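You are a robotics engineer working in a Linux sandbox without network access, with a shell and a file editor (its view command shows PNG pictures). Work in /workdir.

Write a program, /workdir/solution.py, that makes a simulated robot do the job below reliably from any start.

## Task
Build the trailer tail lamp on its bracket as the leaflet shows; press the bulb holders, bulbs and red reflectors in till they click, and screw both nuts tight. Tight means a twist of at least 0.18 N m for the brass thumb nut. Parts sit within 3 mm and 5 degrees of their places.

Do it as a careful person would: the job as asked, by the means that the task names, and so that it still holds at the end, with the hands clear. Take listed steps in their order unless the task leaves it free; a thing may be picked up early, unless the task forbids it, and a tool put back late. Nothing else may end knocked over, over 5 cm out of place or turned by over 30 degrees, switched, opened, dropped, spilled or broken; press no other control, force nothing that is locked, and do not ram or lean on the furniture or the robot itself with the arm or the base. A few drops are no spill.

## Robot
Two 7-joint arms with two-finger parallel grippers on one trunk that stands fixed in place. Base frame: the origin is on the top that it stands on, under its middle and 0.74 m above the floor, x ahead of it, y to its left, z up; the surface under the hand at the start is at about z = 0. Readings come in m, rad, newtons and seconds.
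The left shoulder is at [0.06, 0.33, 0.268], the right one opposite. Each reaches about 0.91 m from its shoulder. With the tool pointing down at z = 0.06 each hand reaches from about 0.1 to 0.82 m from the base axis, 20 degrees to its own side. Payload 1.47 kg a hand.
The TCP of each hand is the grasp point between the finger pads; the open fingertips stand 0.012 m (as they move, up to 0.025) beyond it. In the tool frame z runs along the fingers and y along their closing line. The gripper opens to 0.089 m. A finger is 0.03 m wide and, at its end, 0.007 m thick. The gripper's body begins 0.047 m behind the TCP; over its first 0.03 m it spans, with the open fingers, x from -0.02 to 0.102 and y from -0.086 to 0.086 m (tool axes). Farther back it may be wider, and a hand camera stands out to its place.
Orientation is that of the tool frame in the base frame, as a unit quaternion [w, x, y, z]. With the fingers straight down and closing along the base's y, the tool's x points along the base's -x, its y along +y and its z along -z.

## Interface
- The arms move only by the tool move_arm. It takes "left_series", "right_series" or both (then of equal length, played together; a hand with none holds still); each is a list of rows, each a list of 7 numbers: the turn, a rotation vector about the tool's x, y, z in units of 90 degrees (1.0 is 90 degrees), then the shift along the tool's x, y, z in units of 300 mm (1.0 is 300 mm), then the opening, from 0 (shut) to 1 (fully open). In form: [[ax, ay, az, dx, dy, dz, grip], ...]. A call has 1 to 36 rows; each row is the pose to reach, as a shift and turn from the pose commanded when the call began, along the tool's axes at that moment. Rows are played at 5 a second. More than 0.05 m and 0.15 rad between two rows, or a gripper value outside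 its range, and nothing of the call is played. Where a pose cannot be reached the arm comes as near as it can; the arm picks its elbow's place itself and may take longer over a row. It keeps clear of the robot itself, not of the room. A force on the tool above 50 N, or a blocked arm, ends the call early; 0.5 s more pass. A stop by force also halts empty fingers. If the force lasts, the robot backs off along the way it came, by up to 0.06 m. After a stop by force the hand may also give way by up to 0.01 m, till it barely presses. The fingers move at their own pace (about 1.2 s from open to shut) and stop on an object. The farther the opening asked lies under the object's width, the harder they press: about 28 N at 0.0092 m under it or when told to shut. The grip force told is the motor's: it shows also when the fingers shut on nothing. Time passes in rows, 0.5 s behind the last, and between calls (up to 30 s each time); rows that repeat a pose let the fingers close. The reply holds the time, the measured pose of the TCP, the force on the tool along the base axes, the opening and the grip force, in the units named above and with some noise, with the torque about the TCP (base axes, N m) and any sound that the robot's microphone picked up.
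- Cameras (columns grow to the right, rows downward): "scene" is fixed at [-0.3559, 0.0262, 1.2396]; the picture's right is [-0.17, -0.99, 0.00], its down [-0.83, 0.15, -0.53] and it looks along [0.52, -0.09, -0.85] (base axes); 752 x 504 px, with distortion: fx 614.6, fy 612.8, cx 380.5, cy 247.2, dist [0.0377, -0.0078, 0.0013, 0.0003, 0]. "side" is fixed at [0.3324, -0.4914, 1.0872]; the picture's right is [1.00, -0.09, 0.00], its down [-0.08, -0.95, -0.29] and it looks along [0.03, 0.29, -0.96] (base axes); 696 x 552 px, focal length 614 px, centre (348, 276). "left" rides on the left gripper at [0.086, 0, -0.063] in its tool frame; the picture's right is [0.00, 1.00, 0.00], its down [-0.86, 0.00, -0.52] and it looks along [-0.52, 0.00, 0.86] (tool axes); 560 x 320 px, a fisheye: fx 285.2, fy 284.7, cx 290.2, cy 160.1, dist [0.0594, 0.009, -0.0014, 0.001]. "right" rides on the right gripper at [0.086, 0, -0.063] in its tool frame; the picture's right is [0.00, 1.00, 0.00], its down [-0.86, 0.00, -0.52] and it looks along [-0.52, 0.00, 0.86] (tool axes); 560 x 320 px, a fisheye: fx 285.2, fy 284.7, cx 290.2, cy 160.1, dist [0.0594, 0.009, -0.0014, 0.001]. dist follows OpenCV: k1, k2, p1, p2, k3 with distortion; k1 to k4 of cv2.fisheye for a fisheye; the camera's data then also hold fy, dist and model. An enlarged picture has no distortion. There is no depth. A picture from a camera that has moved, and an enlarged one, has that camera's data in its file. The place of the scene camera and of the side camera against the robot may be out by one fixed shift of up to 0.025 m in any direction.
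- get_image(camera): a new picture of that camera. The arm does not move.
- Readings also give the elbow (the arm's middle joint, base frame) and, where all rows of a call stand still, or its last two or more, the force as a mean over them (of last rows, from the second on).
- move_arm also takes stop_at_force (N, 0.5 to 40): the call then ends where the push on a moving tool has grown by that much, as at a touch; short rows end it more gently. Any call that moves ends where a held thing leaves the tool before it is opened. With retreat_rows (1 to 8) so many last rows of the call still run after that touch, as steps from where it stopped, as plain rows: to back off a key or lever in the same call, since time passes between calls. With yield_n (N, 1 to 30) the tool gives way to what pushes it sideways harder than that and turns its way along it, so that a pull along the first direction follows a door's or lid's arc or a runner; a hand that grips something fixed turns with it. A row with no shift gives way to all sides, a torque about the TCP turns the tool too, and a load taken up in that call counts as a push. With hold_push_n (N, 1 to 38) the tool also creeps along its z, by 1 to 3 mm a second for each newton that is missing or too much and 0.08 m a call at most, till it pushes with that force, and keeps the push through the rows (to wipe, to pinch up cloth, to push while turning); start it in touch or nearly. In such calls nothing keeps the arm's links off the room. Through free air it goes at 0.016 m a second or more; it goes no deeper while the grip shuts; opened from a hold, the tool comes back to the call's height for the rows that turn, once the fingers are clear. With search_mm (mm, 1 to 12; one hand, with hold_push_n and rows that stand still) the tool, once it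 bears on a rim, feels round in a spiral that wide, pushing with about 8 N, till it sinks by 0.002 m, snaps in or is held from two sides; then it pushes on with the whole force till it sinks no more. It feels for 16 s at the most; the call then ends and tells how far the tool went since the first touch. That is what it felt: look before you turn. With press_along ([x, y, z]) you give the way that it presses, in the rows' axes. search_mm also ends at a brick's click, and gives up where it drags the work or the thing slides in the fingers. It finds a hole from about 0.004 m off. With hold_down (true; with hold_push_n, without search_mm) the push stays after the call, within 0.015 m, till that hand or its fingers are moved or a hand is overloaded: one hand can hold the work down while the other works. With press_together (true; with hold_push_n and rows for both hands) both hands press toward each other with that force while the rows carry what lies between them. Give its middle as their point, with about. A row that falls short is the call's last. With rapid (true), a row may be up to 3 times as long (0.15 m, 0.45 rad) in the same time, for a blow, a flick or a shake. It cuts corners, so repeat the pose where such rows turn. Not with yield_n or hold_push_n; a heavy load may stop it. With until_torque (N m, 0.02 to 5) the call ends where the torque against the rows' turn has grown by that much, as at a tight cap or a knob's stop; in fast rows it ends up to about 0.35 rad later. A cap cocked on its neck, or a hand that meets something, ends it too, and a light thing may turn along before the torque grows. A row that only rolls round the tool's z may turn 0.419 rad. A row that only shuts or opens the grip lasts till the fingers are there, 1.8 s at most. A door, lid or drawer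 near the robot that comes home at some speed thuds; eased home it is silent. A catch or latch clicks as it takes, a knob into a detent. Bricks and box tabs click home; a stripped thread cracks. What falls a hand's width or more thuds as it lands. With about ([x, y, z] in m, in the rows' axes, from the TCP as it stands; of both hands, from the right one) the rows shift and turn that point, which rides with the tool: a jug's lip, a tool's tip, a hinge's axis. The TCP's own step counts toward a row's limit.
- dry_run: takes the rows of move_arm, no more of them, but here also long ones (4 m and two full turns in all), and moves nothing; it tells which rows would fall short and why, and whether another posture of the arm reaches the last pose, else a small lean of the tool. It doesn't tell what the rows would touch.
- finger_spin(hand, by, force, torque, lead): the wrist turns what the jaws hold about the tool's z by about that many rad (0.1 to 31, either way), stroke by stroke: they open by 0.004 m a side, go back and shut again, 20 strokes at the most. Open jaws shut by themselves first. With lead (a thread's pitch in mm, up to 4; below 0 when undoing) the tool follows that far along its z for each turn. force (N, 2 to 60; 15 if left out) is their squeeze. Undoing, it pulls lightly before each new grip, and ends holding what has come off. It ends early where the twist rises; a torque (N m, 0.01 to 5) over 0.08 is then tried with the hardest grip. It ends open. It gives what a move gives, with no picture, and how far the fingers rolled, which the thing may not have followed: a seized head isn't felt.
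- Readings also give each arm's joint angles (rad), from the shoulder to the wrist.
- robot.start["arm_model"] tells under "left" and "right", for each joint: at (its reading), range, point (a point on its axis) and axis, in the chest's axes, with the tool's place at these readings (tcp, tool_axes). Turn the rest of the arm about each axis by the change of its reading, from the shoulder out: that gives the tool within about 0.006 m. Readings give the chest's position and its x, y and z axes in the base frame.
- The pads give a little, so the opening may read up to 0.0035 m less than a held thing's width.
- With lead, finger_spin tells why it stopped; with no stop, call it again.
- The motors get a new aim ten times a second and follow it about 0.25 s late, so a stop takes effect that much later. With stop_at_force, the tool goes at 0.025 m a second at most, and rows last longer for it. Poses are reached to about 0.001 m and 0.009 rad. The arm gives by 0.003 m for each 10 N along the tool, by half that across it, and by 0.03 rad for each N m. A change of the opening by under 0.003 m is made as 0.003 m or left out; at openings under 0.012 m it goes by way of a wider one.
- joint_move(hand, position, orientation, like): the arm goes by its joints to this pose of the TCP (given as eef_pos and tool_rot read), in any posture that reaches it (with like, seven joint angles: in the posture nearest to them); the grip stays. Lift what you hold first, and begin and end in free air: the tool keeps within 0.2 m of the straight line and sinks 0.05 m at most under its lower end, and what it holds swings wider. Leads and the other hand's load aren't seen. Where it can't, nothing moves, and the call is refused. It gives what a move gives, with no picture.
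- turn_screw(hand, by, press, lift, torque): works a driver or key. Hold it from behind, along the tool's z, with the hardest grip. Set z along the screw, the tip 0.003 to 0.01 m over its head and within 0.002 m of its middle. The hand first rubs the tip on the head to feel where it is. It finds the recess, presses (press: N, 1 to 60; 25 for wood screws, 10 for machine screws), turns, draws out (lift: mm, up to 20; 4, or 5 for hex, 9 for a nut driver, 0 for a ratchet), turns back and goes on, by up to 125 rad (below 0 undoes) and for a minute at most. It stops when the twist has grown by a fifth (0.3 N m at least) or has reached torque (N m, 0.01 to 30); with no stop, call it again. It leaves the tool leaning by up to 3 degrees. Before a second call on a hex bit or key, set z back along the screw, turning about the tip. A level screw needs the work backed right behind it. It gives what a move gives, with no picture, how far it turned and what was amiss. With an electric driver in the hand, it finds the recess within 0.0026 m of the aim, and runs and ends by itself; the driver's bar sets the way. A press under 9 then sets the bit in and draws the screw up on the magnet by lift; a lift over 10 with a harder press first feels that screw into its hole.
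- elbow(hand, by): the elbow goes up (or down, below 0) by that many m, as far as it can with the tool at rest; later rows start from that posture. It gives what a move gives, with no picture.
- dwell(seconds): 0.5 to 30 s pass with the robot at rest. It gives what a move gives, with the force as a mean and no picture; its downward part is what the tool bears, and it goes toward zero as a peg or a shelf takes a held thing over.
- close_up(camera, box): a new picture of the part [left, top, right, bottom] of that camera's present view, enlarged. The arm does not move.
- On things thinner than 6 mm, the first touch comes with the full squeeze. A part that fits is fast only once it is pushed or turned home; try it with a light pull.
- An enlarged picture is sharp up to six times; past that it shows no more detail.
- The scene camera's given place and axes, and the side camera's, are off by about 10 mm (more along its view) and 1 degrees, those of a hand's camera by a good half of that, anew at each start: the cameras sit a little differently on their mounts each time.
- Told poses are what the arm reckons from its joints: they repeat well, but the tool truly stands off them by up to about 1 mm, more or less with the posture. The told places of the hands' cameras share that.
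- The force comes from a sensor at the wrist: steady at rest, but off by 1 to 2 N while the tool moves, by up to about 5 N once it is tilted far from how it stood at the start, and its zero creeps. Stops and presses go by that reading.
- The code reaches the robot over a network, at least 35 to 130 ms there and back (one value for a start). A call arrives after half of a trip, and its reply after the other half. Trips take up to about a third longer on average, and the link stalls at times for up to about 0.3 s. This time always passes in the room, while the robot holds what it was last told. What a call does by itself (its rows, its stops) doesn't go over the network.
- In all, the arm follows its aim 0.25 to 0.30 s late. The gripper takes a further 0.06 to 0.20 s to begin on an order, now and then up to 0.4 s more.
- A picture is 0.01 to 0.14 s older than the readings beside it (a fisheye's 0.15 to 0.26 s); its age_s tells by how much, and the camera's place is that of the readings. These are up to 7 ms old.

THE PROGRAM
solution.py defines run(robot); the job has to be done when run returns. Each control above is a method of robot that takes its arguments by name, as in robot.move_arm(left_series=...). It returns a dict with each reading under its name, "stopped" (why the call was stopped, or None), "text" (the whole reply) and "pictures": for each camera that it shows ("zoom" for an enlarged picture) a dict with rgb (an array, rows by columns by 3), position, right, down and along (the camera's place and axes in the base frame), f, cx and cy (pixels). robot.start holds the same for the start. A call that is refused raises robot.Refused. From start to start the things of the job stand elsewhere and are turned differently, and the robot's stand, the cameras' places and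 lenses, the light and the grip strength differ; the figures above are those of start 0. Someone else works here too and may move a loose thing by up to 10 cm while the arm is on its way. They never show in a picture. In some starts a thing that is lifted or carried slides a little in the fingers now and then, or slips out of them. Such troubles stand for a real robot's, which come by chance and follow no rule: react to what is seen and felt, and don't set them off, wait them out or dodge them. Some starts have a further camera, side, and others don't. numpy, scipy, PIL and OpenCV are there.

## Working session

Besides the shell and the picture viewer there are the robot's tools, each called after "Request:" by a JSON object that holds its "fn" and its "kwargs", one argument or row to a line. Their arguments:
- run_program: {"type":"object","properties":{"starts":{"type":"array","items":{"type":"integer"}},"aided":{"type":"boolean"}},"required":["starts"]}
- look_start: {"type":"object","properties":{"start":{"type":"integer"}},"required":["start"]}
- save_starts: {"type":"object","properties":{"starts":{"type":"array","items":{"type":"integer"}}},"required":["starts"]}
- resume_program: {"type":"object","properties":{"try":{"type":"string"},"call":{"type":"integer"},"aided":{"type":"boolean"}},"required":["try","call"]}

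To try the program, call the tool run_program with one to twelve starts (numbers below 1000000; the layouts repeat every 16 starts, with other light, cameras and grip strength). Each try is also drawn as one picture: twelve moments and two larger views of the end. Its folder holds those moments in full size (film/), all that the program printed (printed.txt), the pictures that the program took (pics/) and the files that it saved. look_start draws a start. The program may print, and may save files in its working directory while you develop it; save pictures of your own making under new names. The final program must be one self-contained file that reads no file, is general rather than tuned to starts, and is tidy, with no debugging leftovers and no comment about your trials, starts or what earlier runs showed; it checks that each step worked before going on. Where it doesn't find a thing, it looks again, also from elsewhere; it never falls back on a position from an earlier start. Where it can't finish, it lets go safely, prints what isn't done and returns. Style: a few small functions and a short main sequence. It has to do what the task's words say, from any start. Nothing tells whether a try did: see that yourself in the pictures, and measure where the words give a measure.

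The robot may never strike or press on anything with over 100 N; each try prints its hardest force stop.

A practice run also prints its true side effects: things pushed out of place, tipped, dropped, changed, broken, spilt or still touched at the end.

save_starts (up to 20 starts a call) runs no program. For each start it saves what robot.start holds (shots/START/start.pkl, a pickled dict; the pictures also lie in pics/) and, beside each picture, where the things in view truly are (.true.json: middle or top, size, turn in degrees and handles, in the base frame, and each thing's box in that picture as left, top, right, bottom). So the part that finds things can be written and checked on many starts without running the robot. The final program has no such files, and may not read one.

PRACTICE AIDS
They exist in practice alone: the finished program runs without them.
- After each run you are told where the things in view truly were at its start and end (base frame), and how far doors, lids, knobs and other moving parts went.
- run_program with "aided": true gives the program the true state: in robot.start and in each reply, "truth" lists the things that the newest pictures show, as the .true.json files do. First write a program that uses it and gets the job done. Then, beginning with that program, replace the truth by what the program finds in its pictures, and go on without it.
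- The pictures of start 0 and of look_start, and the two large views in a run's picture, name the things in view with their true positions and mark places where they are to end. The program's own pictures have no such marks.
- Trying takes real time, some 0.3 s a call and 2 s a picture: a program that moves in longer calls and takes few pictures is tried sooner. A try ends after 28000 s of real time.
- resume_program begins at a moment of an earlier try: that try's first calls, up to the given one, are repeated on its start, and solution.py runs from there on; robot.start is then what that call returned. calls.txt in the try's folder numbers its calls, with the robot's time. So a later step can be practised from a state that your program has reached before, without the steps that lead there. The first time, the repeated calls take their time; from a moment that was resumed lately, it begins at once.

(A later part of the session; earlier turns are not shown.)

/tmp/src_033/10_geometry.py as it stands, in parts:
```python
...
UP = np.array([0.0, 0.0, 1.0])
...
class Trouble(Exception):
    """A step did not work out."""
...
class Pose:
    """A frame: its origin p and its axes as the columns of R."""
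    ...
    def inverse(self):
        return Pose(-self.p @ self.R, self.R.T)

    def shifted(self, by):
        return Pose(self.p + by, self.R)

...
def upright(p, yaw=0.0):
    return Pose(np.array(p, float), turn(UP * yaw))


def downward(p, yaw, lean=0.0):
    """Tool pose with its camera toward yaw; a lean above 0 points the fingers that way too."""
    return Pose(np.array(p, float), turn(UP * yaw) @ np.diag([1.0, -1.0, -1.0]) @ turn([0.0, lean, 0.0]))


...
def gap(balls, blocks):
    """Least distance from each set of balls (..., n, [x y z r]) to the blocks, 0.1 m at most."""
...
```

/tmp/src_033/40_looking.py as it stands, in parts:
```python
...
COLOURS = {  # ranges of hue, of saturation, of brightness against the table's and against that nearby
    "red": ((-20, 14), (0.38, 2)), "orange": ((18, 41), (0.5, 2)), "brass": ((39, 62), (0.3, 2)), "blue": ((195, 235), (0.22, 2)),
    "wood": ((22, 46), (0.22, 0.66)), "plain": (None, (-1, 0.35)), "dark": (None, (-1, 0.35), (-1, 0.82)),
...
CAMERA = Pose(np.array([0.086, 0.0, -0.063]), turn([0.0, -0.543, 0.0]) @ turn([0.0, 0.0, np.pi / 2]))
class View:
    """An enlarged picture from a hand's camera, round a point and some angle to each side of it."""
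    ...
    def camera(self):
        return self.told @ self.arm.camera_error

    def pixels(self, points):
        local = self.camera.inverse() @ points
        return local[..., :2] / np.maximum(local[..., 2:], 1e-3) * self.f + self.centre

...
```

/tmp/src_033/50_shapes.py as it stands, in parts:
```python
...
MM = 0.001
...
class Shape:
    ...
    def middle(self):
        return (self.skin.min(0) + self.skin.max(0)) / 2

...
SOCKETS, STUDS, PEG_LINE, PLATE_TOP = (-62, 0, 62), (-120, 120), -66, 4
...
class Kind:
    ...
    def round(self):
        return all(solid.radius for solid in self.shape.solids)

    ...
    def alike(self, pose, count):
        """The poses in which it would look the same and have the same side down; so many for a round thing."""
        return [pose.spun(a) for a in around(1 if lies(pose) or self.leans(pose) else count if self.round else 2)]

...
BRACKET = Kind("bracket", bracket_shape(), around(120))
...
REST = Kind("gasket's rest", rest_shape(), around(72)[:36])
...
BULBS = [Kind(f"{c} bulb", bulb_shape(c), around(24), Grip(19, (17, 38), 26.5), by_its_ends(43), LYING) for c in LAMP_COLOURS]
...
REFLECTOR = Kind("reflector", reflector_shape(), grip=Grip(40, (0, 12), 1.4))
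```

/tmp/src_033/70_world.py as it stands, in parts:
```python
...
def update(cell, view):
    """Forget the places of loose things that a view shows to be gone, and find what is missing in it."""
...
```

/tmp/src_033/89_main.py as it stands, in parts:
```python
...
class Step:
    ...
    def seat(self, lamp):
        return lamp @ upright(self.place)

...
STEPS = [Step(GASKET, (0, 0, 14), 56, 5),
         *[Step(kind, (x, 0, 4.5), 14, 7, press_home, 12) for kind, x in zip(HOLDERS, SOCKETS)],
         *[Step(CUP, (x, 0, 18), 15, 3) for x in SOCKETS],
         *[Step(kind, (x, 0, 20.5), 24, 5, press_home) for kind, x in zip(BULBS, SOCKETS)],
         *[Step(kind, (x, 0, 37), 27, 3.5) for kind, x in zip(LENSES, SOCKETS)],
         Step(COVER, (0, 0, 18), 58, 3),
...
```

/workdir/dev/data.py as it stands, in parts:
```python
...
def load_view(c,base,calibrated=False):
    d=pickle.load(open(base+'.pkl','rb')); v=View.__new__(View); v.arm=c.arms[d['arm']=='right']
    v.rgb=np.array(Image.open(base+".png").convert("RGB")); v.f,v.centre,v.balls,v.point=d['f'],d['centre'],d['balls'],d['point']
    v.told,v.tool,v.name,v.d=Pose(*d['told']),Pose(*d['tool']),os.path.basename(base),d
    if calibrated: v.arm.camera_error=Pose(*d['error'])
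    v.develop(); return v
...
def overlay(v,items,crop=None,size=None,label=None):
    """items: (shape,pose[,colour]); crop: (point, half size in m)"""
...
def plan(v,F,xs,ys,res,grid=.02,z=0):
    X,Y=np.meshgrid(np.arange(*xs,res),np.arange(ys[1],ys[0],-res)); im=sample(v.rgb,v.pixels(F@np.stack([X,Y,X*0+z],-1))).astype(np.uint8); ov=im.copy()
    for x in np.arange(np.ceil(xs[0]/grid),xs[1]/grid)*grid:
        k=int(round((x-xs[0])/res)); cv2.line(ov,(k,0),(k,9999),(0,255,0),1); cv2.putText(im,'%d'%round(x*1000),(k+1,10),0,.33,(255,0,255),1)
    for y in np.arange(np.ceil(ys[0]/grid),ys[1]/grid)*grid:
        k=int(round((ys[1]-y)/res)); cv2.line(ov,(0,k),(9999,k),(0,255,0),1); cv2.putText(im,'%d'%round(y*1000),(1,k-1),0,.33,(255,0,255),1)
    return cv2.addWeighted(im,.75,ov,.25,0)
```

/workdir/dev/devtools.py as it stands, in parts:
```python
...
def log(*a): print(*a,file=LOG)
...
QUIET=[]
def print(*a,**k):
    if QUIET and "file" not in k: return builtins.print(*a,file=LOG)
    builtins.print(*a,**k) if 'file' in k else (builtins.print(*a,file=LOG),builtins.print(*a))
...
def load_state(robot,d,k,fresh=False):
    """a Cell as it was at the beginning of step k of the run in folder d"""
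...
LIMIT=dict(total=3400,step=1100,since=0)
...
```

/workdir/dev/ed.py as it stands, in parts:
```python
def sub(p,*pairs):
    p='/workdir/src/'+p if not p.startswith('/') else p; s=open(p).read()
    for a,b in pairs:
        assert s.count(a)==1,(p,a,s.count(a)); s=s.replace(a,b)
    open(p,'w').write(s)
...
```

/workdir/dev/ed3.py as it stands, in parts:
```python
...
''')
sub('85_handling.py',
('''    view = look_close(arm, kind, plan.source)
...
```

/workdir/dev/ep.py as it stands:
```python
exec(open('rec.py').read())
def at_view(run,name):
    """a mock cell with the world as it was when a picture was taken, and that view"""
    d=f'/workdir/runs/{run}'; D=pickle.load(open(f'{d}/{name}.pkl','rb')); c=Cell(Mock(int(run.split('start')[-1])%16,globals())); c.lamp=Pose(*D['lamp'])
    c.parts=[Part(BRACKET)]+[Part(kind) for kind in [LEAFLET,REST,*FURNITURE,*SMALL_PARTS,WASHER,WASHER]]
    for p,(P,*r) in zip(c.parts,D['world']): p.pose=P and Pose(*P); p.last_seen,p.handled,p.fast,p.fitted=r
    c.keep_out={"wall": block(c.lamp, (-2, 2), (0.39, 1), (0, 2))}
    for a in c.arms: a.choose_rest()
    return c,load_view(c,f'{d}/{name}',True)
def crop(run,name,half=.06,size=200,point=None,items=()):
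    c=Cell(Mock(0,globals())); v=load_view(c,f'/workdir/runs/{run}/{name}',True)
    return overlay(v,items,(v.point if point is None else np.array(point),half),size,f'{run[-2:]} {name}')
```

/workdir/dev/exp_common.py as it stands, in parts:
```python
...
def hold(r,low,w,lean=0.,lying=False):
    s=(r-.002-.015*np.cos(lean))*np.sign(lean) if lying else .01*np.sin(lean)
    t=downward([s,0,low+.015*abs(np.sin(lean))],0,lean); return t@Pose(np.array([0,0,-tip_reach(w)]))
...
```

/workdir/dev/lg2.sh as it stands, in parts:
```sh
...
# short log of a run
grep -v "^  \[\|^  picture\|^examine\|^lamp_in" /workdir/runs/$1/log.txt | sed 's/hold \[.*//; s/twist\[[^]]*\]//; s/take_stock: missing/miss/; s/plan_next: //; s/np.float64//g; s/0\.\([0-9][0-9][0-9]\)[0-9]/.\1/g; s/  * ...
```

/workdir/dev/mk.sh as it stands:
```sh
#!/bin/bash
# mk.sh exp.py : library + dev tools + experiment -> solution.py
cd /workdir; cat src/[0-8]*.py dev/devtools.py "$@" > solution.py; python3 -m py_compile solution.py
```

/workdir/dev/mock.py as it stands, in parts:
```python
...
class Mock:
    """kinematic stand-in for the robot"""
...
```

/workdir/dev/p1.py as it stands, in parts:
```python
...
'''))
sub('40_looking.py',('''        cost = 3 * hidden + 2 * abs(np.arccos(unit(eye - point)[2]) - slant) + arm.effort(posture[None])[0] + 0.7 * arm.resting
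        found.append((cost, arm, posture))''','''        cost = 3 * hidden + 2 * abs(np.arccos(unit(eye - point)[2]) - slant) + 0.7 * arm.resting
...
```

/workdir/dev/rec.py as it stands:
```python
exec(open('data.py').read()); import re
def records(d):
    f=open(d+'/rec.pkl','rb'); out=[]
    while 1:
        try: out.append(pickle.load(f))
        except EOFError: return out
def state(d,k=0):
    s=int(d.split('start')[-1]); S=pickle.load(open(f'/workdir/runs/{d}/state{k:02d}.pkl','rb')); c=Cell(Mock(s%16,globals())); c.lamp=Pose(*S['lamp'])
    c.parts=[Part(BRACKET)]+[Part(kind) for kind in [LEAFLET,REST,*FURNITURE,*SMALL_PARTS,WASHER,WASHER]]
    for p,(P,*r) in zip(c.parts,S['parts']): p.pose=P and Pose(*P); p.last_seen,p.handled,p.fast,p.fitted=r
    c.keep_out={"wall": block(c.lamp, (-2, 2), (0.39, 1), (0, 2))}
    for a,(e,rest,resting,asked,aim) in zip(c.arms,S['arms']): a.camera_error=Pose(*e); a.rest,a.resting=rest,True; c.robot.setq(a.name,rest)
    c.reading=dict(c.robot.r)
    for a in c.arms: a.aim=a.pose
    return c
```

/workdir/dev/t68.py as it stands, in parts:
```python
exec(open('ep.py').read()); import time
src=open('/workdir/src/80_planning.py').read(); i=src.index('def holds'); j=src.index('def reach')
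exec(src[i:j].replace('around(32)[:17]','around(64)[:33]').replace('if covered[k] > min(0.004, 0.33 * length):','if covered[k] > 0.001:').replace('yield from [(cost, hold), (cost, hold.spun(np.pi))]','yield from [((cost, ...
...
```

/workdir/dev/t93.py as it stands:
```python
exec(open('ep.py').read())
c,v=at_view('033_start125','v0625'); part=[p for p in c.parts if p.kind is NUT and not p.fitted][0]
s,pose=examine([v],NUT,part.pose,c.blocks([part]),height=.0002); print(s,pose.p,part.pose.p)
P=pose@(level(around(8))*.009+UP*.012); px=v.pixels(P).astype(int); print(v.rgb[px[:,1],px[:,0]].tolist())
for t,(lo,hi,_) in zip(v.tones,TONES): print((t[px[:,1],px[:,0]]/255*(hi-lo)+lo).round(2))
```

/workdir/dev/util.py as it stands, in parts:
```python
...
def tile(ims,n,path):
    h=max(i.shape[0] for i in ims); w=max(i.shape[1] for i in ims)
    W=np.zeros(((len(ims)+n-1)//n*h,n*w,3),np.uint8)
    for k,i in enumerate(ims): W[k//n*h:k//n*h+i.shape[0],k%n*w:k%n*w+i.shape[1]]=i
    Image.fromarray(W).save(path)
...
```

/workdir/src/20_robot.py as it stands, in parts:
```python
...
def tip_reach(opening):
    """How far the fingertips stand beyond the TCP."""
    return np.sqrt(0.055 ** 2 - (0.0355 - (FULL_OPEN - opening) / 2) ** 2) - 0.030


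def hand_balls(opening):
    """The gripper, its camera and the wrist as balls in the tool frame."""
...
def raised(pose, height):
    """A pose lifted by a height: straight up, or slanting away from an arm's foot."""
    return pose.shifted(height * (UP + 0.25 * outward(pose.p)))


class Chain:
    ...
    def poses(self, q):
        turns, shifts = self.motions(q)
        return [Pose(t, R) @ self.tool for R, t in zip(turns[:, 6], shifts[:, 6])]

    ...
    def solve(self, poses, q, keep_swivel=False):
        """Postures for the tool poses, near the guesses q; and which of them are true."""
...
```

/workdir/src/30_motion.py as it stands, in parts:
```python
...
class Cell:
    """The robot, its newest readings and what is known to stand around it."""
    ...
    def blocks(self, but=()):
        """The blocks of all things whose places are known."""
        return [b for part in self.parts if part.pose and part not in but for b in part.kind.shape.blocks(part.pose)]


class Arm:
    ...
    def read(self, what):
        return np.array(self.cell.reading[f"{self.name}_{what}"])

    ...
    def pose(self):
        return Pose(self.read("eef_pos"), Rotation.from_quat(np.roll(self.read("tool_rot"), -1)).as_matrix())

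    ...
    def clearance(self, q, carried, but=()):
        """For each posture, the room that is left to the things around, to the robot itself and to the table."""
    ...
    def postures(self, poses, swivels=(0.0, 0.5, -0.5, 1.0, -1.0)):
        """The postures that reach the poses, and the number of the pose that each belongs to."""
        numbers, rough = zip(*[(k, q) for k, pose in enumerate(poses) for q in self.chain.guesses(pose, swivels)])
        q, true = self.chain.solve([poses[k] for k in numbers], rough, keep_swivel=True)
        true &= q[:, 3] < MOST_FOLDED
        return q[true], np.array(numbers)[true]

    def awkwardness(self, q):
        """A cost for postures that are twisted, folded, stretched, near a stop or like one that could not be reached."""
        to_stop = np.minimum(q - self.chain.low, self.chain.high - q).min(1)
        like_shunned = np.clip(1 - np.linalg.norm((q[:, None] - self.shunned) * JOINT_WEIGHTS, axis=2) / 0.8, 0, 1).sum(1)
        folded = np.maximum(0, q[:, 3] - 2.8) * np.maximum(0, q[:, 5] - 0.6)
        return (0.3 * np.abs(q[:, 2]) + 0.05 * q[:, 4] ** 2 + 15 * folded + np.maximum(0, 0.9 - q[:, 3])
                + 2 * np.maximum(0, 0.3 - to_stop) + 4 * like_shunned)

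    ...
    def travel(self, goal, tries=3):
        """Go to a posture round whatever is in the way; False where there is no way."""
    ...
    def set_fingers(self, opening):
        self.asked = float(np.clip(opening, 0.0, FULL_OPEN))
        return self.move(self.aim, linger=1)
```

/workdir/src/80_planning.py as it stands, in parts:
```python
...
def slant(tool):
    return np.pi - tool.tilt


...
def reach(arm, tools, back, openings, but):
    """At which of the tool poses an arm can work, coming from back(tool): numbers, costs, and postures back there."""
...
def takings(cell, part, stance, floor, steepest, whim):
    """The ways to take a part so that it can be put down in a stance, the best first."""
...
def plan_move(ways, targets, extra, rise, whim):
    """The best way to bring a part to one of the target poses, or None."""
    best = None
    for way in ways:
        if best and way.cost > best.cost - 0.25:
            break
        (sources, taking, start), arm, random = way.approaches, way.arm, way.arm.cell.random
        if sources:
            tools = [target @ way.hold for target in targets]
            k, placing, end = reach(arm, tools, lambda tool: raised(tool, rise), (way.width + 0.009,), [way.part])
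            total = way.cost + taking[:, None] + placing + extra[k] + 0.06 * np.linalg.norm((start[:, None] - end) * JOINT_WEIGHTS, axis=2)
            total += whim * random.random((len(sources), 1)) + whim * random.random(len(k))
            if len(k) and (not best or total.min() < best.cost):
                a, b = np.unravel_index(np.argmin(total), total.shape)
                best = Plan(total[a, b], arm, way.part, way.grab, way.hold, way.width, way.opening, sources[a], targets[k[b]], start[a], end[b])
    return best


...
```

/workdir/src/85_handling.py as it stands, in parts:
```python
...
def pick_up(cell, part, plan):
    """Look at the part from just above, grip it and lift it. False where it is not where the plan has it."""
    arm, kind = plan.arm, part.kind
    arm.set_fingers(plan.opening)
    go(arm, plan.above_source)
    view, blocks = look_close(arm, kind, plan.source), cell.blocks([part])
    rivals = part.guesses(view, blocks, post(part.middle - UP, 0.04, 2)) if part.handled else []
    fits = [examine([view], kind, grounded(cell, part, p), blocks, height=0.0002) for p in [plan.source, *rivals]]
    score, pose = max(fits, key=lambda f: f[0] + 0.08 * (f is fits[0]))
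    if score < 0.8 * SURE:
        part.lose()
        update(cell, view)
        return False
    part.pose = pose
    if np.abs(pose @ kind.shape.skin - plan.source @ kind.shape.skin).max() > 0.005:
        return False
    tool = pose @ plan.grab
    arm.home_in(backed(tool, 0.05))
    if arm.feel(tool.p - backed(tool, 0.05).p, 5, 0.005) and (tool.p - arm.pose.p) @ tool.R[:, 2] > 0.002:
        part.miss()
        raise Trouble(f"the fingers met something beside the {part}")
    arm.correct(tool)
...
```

```bash
cd /workdir/dev; export OMP_NUM_THREADS=1 OPENBLAS_NUM_THREADS=1; cat > t94.py <<'E'
exec(open('t89.py').read().split('for d in')[0])
c=state('033_start118',19); R=c.arms[1]; st=STEPS[19]; part=[p for p in c.parts if p.kind is REFLECTOR and not p.fitted][0]
targets=REFLECTOR.alike(st.seat(c.lamp).shifted(UP*st.play),48); hand=hand_balls(.049); hand[hand[:,3]>.01,3]+=.003
for way in takings(c,part,targets[0],upright([0,0,-REFLECTOR.grip.lowest]),.62,0):
    if way.arm is R and way.opening>.05 and .3<slant(targets[0]@way.hold):
        tools=[t@way.hold for t in targets]; k,cost,q=reach(R,tools,lambda t:raised(t,.055),(.049,),[part])
        for i,x,qq in sorted(zip(k,cost,q),key=lambda a:a[1])[:4:2]:
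            Q,_=R.chain.solve([raised(tools[i],.055*s) for s in(0,.1,.4,1)],[qq]*4); print('tx %.4f'%(way.hold@[0,0,tip_reach(.04)])[0],round(tools[i].yaw,2),round(x,2),(R.clearance(Q,hand,[part])[:,:2].T*1000).round(1).tolist(),R.awkwardness(Q).round(2))
E
timeout 560 python3 -u t94.py 2>&1 | sed 's/np.float64//g'
```

```text
tx 0.0120 -0.52 2.68 [[0.6, 2.2, 5.4, 16.5], [5.7, 5.0, 5.3, 13.3]] [0.71 0.75 0.88 1.11]
tx 0.0120 -0.39 3.28 [[4.0, 5.0, 7.9, 18.3], [4.6, 3.8, 4.1, 12.7]] [0.77 0.81 0.93 1.15]
tx 0.0091 -0.39 2.18 [[1.8, 2.6, 6.0, 17.2], [7.0, 6.3, 6.8, 15.5]] [0.73 0.77 0.89 1.12]
tx -0.0006 0.0 2.4 [[4.2, 3.5, 6.9, 17.3], [5.0, 4.7, 5.2, 14.1]] [0.69 0.71 0.76 0.98]
tx -0.0006 0.13 8.56 [[3.4, 3.6, 8.1, 18.9], [1.1, 1.3, 2.0, 11.0]] [0.68 0.7  0.85 1.13]
```

```bash
cd /workdir/dev; python3 - <<'E'
exec(open('ed.py').read())
sub('80_planning.py',("(way.width + 0.009,), [way.part])","(way.width + 0.009, way.width), [way.part])"))
sub('40_looking.py',('"brass": ((39, 62), (0.3, 2))','"brass": ((39, 74), (0.17, 2))'))
sub('85_handling.py',('''        update(cell, view)
        return False
''','''        update(cell, view)
        raise Trouble(f"the {part} does not show where it was last seen")
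'''),("grip it and lift it. False where it is not where the plan has it.","grip it and lift it. False where it lies too far off the plan."))
E
export OMP_NUM_THREADS=1 OPENBLAS_NUM_THREADS=1; timeout 560 python3 -u t89.py 2>&1 | sed 's/np.float64//g' & timeout 200 python3 t93.py | head -1;  timeout 100 python3 eps.py 033_start123 "#8" 60 full | grep -v "joint [lr] p\|joint_move" | cut -c1-200 | head -50; wait
```

```text
0.6995107531547546 [0.615  0.6462 0.0003] [0.617  0.6456 0.0001]
---- 033_start123 #8
8 red bulb at call 332 clock 583
== red bulb RELAY right cost4.0 slants .36 1.18 open0.037 tw
 [333] 592s move_ r p[.320,.011,.137] F[-.5,.3,.0] w0.036 
v0336 red bulb .62 -> [.304 .152 .009 ] yaw1.898 tilt1.597
 [337] 596s move_ r p[.336,.104,.077] F[-.4,.0,-.2] w0.036 
 [338] 597s move_ r p[.334,.104,.077] F[-.2,-.2,-.3] w0.036 
 [339] 598s move_ r p[.336,.104,.077] F[-.5,-.3,-.2] w0.036 
 [340] 601s move_ r {'stop_at_force': 5} p[.321,.120,.035] F
the fingers met something beside the red bulb; trying again
 [341] 602s move_ l p[.329,.476,.692] F[.4,-.4,-.2] w0.06 
 [342] 603s move_ r p[.341,.099,.099] F[-.3,.1,-.1] w0.036 
miss | hunches 
== red bulb RELAY right cost5.1 slants .43 1.18 open0.044 tw
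 [346] 616s move_ r p[.333,.093,.226] F[-.6,.3,.2] w0.044 
v0349 red bulb .76 -> [.305 .15 .011 ] yaw1.903 tilt1.590
 [350] 620s move_ r p[.325,.107,.079] F[-.6,-.1,-.4] w0.044 
 [351] 621s move_ r p[.326,.106,.079] F[-.6,.3,.0] w0.044 
 [352] 622s move_ r p[.326,.106,.079] F[-.6,.3,-.3] w0.044 
 [353] 625s move_ r {'stop_at_force': 5} p[.317,.122,.038] F
the fingers met something beside the red bulb; trying again
 [354] 626s move_ l p[.329,.476,.692] F[.4,-.4,-.1] w0.06 
 [355] 627s move_ r p[.330,.099,.095] F[-.2,.4,-.5] w0.044 
miss | hunches 
 [359] 634s move_ r p[.335,.091,.226] F[-.5,.0,-.5] w0.0 
 [361] 639s move_ r p[.286,.113,.069] F[-.7,.2,.0] w0.0 
 [362] 642s move_ r {'stop_at_force': 3} p[.286,.114,.030] F
 [363] 645s move_ r {'stop_at_force': 5} p[.320,.137,.03] F[
 [364] 646s move_ r p[.321,.136,.080] F[-.6,.2,.2] w0.0 
push_clear: pushed
miss | hunches 
== red bulb RELAY right cost3.4 slants .41 1.18 open0.037  f
 [368] 657s move_ r p[.273,.153,.226] F[-.7,.3,-.1] w0.036 
v0371 red bulb .76 -> [.337 .161 .009] yaw1.853 tilt1.596
v0371 red bulb .38 -> [.354 .104 .009] yaw-1.274 tilt1.598
v0371 red bulb .77 -> [.337 .162 .009] yaw1.853 tilt1.593
v0371 red bulb .39 -> [.352 .11 .009] yaw-1.287 tilt1.576
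v0371 red bulb .44 -> [.338 .153 .009] yaw-1.245 tilt1.478
v0371 red bulb .37 -> [.352 .107 .009] yaw1.840 tilt1.560
v0371 red bulb .76 -> [.337 .162 .009] yaw1.853 tilt1.593
 [372] 664s move_ r p[.352,.11,.076] F[-.4,-.4,-.1] w0.036 
 [373] 665s move_ r p[.351,.109,.076] F[-.6,-.5,-.2] w0.036 
 [374] 666s move_ r p[.352,.110,.076] F[-.6,-.5,-.4] w0.036 
 [375] 668s move_ r {'stop_at_force': 5} p[.346,.128,.034] F
the fingers met something beside the red bulb; trying again
 [376] 669s move_ l p[.329,.476,.692] F[.5,-.2,.0] w0.06 
 [377] 671s move_ r p[.354,.101,.095] F[-.7,-.3,-.3] w0.036 
miss | hunches 
== red bulb RELAY left cost4.1 slants .45 1.18 open0.037  fr
 [381] 684s move_ l p[.329,.476,.692] F[.3,-.3,.0] w0.037 
033_start118 0 True right 5.1 sl 0.39 yaw -0.39 tx 0.0091 [ 1.1  0.3 -1.6  2.7 -2.9 -0.9  2.7] [(5.7), (3.0), (2.8), (3.8), (7.2)] 30s
   press right sl 0.60 yaw -0.52 [ 0.7  0.8 -1.4  2.6 -2.6 -1.2  2.3] [(4.6), (2.6)] 5.1
033_start118 -0.001 True right 5.9 sl 0.39 yaw -0.39 tx 0.0091 [ 1.1  0.3 -1.6  2.7 -2.9 -0.9  2.7] [(4.8), (2.1), (1.8), (2.8), (6.2)] 30s
   press right sl 0.60 yaw -0.52 [ 0.7  0.8 -1.4  2.6 -2.6 -1.2  2.3] [(3.8), (1.8)] 4.3
033_start118 0.001 True right 4.7 sl 0.39 yaw 0.00 tx -0.0006 [-1.6  0.3  1.6  2.7  2.7 -0.9 -2.8] [(7.7), (5.0), (4.9), (5.9), (9.3)] 31s
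   press right sl 0.60 yaw -0.52 [-1.6  0.8  1.4  2.6  2.6 -1.2 -2.3] [(5.4), (3.5)] 5.9
033_start113 0 True right 5.4 sl 0.39 yaw -0.39 tx 0.0091 [ 1.1  0.3 -1.6  2.7 -2.9 -0.9  2.7] [(5.3), (2.7), (2.4), (3.5), (6.8)] 35s
   press right sl 0.60 yaw -0.52 [ 0.7  0.8 -1.4  2.6 -2.6 -1.2  2.3] [(4.4), (2.5)] 5.0
033_start113 -0.001 True right 6.4 sl 0.39 yaw -0.39 tx 0.0091 [ 1.1  0.3 -1.6  2.7 -2.9 -0.9  2.7] [(4.4), (1.7), (1.5), (2.5), (5.9)] 34s
   press right sl 0.60 yaw -0.52 [ 0.7  0.8 -1.4  2.6 -2.6 -1.2  2.3] [(3.6), (1.7)] 4.1
033_start113 0.001 True right 4.9 sl 0.39 yaw -0.00 tx -0.0006 [-1.6  0.3  1.6  2.7  2.7 -0.9 -2.8] [(7.3), (4.7), (4.5), (5.6), (9.0)] 34s
   press right sl 0.60 yaw -0.52 [-1.6  0.8  1.4  2.6  2.6 -1.2 -2.3] [(5.3), (3.3)] 5.8
```

```bash
cd /workdir/dev; export OMP_NUM_THREADS=1 OPENBLAS_NUM_THREADS=1; grep -E "^\s+\[(340|353|375)\]" ../runs/033_start123/log.txt | cut -c1-200; grep -E "plan_next: == red bulb" ../runs/033_start123/log.txt | cut -c1-220; python3 - <<'E'
exec(open('ep.py').read())
ims=[]
for n in ('v0336','v0349','v0371','v0345'):
    try: c,v=at_view('033_start123',n)
    except Exception as e: print(n,e); continue
    print(n,[(str(p),p.middle.round(3)) for p in c.parts if p.pose and gap(np.array([[.32,.13,.01,.001]]),p.kind.shape.blocks(p.pose))<.07],[str(p) for p in c.parts if not p.pose])
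    ims.append(cv2.resize(overlay(v,[(p.kind.shape,p.pose) for p in c.parts if p.pose and p.kind in(REST,BRACKET,BULBS[1])]),(600,360),interpolation=cv2.INTER_AREA))
tile(ims,2,'/tmp/a.png')
E
```

```text
  [340] 601s move_ r {'stop_at_force': 5} p[0.3216,0.1201,0.0351] F[-0.3,0.0,0.1] w0.0369 stopped in row 10 (right hand): FORCE
  [353] 625s move_ r {'stop_at_force': 5} p[0.3174,0.1222,0.0388] F[-1.8,-0.6,1.0] w0.0441 stopped in row 10 (right hand): FORCE
  [375] 668s move_ r {'stop_at_force': 5} p[0.3467,0.1288,0.0347] F[-0.5,0.1,-0.6] w0.0369 stopped in row 10 (right hand): FORCE
plan_next: == red bulb RELAY right cost4.0 slants 0.36 1.18 open0.037 twist[ 0.  -0.  -0.2] from [0.3064 0.1501 0.0093] to [0.4309 0.0699 0.    ] hold [-0.0252  0.      0.0347] [8s cpu]
plan_next: == red bulb RELAY right cost5.1 slants 0.43 1.18 open0.044 twist[-0.2  0.  -0. ] from [0.305  0.1515 0.0094] to [ 0.4308 -0.0101  0.    ] hold [-0.0233  0.      0.0274] [8s cpu]
plan_next: == red bulb RELAY right cost3.4 slants 0.41 1.18 open0.037 twist[0. 0. 0.] from [0.3376 0.1616 0.0094] to [0.611  0.2498 0.    ] hold [-0.0219  0.      0.0333] [5s cpu]
plan_next: == red bulb RELAY left cost4.1 slants 0.45 1.18 open0.037 twist[0. 0. 0.] from [0.3365 0.1626 0.0087] to [0.611  0.2498 0.    ] hold [-0.0239  0.      0.026 ] [6s cpu]
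plan_next: == red bulb FIT left cost0.5 slants 0.00 0.00 open0.037 twist[0. 0. 0.] from [0.611  0.2498 0.    ] to [ 0.3208 -0.05    0.0255] hold [0.     0.     0.0515]
v0336 [('bracket', array([ 0.298, -0.05 ,  0.035])), ("gasket's rest", array([0.316, 0.184, 0.006])), ('gasket', array([ 0.321, -0.05 ,  0.016])), ('red bulb', array([0.313, 0.13 , 0.01 ]))] []
v0349 [('bracket', array([ 0.298, -0.05 ,  0.035])), ("gasket's rest", array([0.316, 0.184, 0.006])), ('gasket', array([ 0.321, -0.05 ,  0.016])), ('red bulb', array([0.312, 0.131, 0.009]))] []
v0371 [('bracket', array([ 0.298, -0.05 ,  0.035])), ("gasket's rest", array([0.316, 0.184, 0.006])), ('gasket', array([ 0.321, -0.05 ,  0.016])), ('red bulb', array([0.344, 0.141, 0.009]))] []
v0345 [('bracket', array([ 0.298, -0.05 ,  0.035])), ("gasket's rest", array([0.316, 0.184, 0.006])), ('gasket', array([ 0.321, -0.05 ,  0.016]))] ['red bulb']
```

View /tmp/a.png

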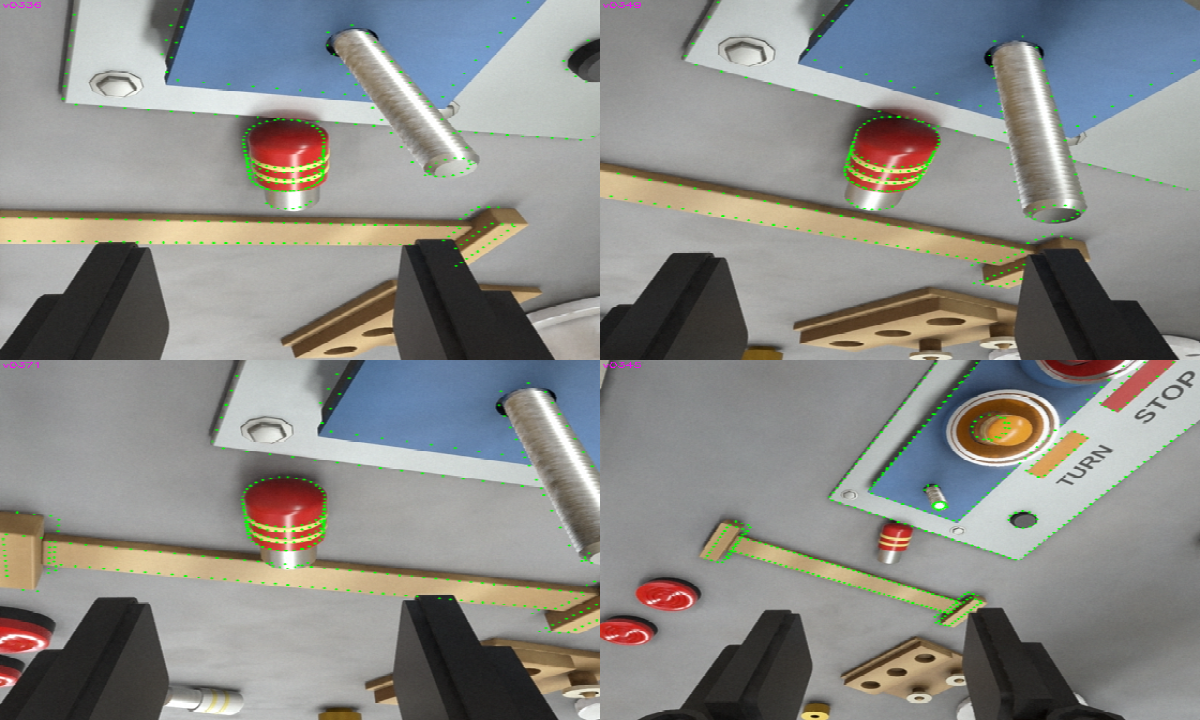

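```bash
cd /workdir/dev; export OMP_NUM_THREADS=1 OPENBLAS_NUM_THREADS=1; cat > t95.py <<'E'
exec(open('ep.py').read())
np.set_printoptions(suppress=True,linewidth=200,precision=1)
import glob
for d in sorted(glob.glob('/workdir/runs/03[3]_*')+glob.glob('/workdir/runs/026_*')+glob.glob('/workdir/runs/023_*')):
    L=open(d+'/log.txt').read().split('\n')
    if not os.path.exists(d+'/rec.pkl'): continue
    RR=None
    for i,l in enumerate(L):
        if 'met something beside' in l:
            n=next(int(m[1]) for x in L[i::-1] if (m:=re.match(r'\s+\[(\d+)\].*stop_at_force',x))); vn=next(m[1] for x in L[i::-1] if (m:=re.match(r'\s+picture (v\d+)',x)))
            RR=RR or {r['n']:r for r in records(d)}; r=RR[n]; c,v=at_view(os.path.basename(d),vn); a=c.arms[r['hand']=='right']; q,w=r['after'][r['hand']]
            P=a.chain.poses(np.array([q]))[0]; p=np.array(eval(re.search(r'_eef_pos: (\[.*?\])',r['text'].split(r['hand']+'_eef_pos')[1].join([r['hand']+'_eef_pos','']))[1])); P=Pose(p,P.R)
            h=hand_balls(w); B=np.c_[P@h[:,:3],h[:,3]]; near=[]
            for part in c.parts:
                if part.pose:
                    g=np.array([gap(B[k:k+1][None],part.kind.shape.blocks(part.pose))[0] for k in range(len(B))]); 
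                    if g.min()<.012: near.append(f'{part} {g.min()*1e3:.0f} b{g.argmin()}')
            studs=[P.inverse()@(c.lamp@[x*MM,0,.07])*1e3 for x in STUDS]; s=min(studs,key=np.linalg.norm)
            print(d[-8:],n,l[33:45],'sl%.2f'%slant(P),'tip z %.0f'%((B[:,2]-B[:,3]).min()*1e3),'stud',s if np.linalg.norm(s)<130 else '',near)
E
timeout 500 python3 -u t95.py | cut -c1-220
```

```text
_start97 181 the red hold sl0.97 tip z 29 stud  []
_start97 196 the red hold sl0.93 tip z 23 stud  []
start123 340 the red bulb sl0.47 tip z 4 stud [ 30.5  23.9 -47.3] ['bracket 9 b33', 'red bulb 8 b16', 'cup 7 b0']
start123 353 the red bulb sl0.41 tip z 12 stud [ 30.5  23.1 -47.4] ['bracket 8 b33', 'gasket 10 b36', 'red bulb 10 b33']
start123 375 the red bulb sl0.42 tip z 7 stud [ 30.8  40.8 -52.5] ['bracket 9 b33', 'red bulb 8 b16']
```

```bash
cd /workdir; ls runs/002_start0 runs/002_start0/pics | head -40; ls dev/*.png 2>/dev/null | head -30; ls dev | tr '\n' ' ' | cut -c1-900
```

```text
runs/002_start0:
calls.txt
film
film.png
pics
printed.txt
solution.py
z0.png
z1.png
z2.png
z3.png
z4.png
z5.png
z6.png
z7.png
z8.png
z9.png

runs/002_start0/pics:
000_left.json
000_left.png
000_right.json
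000_right.png
000_scene.json
000_scene.png
000_side.json
000_side.png
001_zoom.json
001_zoom.png
002_zoom.json
002_zoom.png
003_zoom.json
003_zoom.png
004_zoom.json
004_zoom.png
005_zoom.json
005_zoom.png
006_zoom.json
006_zoom.png
007_zoom.json
ba.py base0.py bound.pkl data.py devtools.py drop.py dry_samples.pkl e1.py e10.py e11.py e12.py e13.py e14.py e15.py e16.py e17.py e18.py e19.py e2.py e3.py e4.py e5.py e6.py e7.py e8.py e9.py ed.py ed1.py ed2.py ed3.py ep.py eps.py exp_common.py lg.sh lg2.sh lib.py log.sh mk.sh mock.py p1.py p2.py p3.py p4.py p5.py rec.py s035.pkl sheet.py t1.py t10.py t11.py t12.py t13.py t14.py t15.py t16.py t17.py t2.py t20.py t21.py t22.py t23.py t24.py t25.py t26.py t27.py t28.py t29.py t3.py t30.py t31.py t32.py t33.py t34.py t35.py t36.py t37.py t38.py t39.py t4.py t40.py t41.py t42.py t43.py t44.py t45.py t46.py t47.py t48.py t49.py t5.py t50.py t51.py t52.py t53.py t54.py t55.py t56.py t57.py t58.py t59.py t6.py t60.py t61.py t62.py t63.py t64.py t65.py t66.py t67.py t68.py t69.py t7.py t70.py t71.py t72.py t73.py t74.py t75.py t76.py t77.py t78.py t8.py t80.py t81.py t82.py t83.py t84.py t85.p
```

```bash
cd /workdir/dev; cat > e20.py <<'E'
QUIET.append(1)
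def run(robot):
    LIMIT.update(total=90000,step=90000)
    c=load_state(robot,'033_start118',0,fresh=True); L,R=c.arms; L.rest=R.rest=None
    def goto(a,t):
        q,_=a.postures([t]); q=q[np.argsort(a.awkwardness(q))]
        for x in q[:4]:
            try:
                if a.travel(x,3): return True
            except Trouble as e: log(e)
        log('cannot go'); return False
    R.set_fingers(.04)
    goto(L,downward([.45,.12,.33],np.pi/2,-1.03)); eye=L.pose@CAMERA.p; log(eye,(L.pose@CAMERA).R[:,2])
    spot=eye+[0,-.27,.03]
    for yaw,lean in ((0,0),(np.pi/2,0),(np.pi,0),(np.pi/2,1.45),(np.pi/4,.7),(-np.pi/2,-1.45)):
        t=downward([0,0,0],yaw,lean); t=t.shifted(spot-t@[.02,0,-.07])
        if goto(R,t):
            v=View(L,spot,.6); pickle.dump((R.pose.p,R.pose.R,R.opening),open(v.name+'.other','wb'))
E
./mk.sh dev/e20.py
```

```text
(no output)
```

Request:
{"fn": "run_program", "kwargs": {
  "starts": [118]
}}

```text
start 118: the program ran to its end; ended at 39 s after 25 calls; force stops 0; side effects: none; picture: runs/036_start118/film.png
truly, at the start (base frame, m): blue lamp gasket middle [0.238, -0.023, 0.014], turned 1.0 degrees; black lamp cover middle [0.117, -0.449, 0.017], turned 2.0 degrees; chrome reflector cup middle [0.299, -0.198, 0.013], turned -103.0 degrees; orange lamp lens middle [0.31, -0.399, 0.019], turned 67.0 degrees; chrome reflector cup middle [0.067, -0.667, 0.013], turned 67.0 degrees; red lamp lens middle [-0.013, -0.228, 0.019], turned -156.0 degrees; chrome reflector cup middle [0.302, -0.649, 0.013], turned 15.0 degrees; white lamp lens middle [0.082, -0.576, 0.019], turned -90.0 degrees; nylon washer middle [0.111, 0.105, 0.02], turned -94.0 degrees; nylon washer middle [0.108, 0.056, 0.02],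 turned -94.0 degrees; orange bulb holder middle [0.233, 0.082, 0.014], turned 115.0 degrees; orange lamp bulb middle [0.098, -0.109, 0.01], turned 113.0 degrees; red bulb holder middle [0.4, 0.142, 0.014], turned 7.0 degrees; red lamp bulb middle [-0.015, -0.131, 0.009], turned 157.0 degrees; white bulb holder middle [0.054, -0.111, 0.014], turned -13.0 degrees; white lamp bulb middle [0.16, -0.267, 0.013], turned 27.0 degrees
truly, at the end (base frame, m): blue lamp gasket middle [0.238, -0.023, 0.014], turned 1.0 degrees; black lamp cover middle [0.117, -0.449, 0.017], turned 2.0 degrees; chrome reflector cup middle [0.299, -0.198, 0.013], turned -103.0 degrees; orange lamp lens middle [0.31, -0.399, 0.019], turned 67.0 degrees; chrome reflector cup middle [0.067, -0.667, 0.013], turned 67.0 degrees; red lamp lens middle [-0.013, -0.228, 0.019], turned -156.0 degrees; chrome reflector cup middle [0.302, -0.649, 0.013], turned 15.0 degrees; white lamp lens middle [0.082, -0.576, 0.019], turned -90.0 degrees; nylon washer middle [0.111, 0.105, 0.02], turned -94.0 degrees; nylon washer middle [0.108, 0.056, 0.02], turned -94.0 degrees; orange bulb holder middle [0.233, 0.082, 0.014], turned 115.0 degrees; orange lamp bulb middle [0.098, -0.109, 0.01], turned 113.0 degrees; red bulb holder middle [0.4, 0.142, 0.014], turned 7.0 degrees; red lamp bulb middle [-0.015, -0.131, 0.009], turned 157.0 degrees; white bulb holder middle [0.054, -0.111, 0.014], turned -13.0 degrees; white lamp bulb middle [0.16, -0.267, 0.013], turned 27.0 degrees
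```

```bash
cd /workdir/dev; export OMP_NUM_THREADS=1 OPENBLAS_NUM_THREADS=1; cat > t96.py <<'E'
exec(open('ep.py').read())
c=Cell(Mock(6,globals())); ims=[]
for f in sorted(glob.glob('/workdir/runs/036_start118/*.other')):
    v=load_view(c,f[:-6],True); p,R,w=pickle.load(open(f,'rb')); P=Pose(p,R); h=hand_balls(w)
    H=.115*v.f/np.linalg.norm(v.point-v.camera.p); o=v.pixels(v.point)-H; k=520/2/H
    im=cv2.warpAffine(np.uint8(255*(v.rgb/255)**.55),np.array([[k,0,-o[0]*k],[0,k,-o[1]*k]]),(520,520),flags=cv2.INTER_CUBIC)
    for b in h:
        if b[3]>.005:
            u=(v.pixels(P@b[:3])-o)*k; cv2.circle(im,tuple(u.astype(int).tolist()),int(b[3]*v.f*k/np.linalg.norm(P@b[:3]-v.camera.p)),(0,255,0),1,cv2.LINE_AA)
    for s in([.0305,.0235,-.0473],[.0305,-.0235,-.0473],[.0308,.041,-.0525]): cv2.circle(im,tuple(((v.pixels(P@s)-o)*k).astype(int).tolist()),3,(255,0,0),-1)
    ims.append(im)
tile(ims,3,'/tmp/a.png')
E
timeout 200 python3 t96.py
```

```text
(no output)
```

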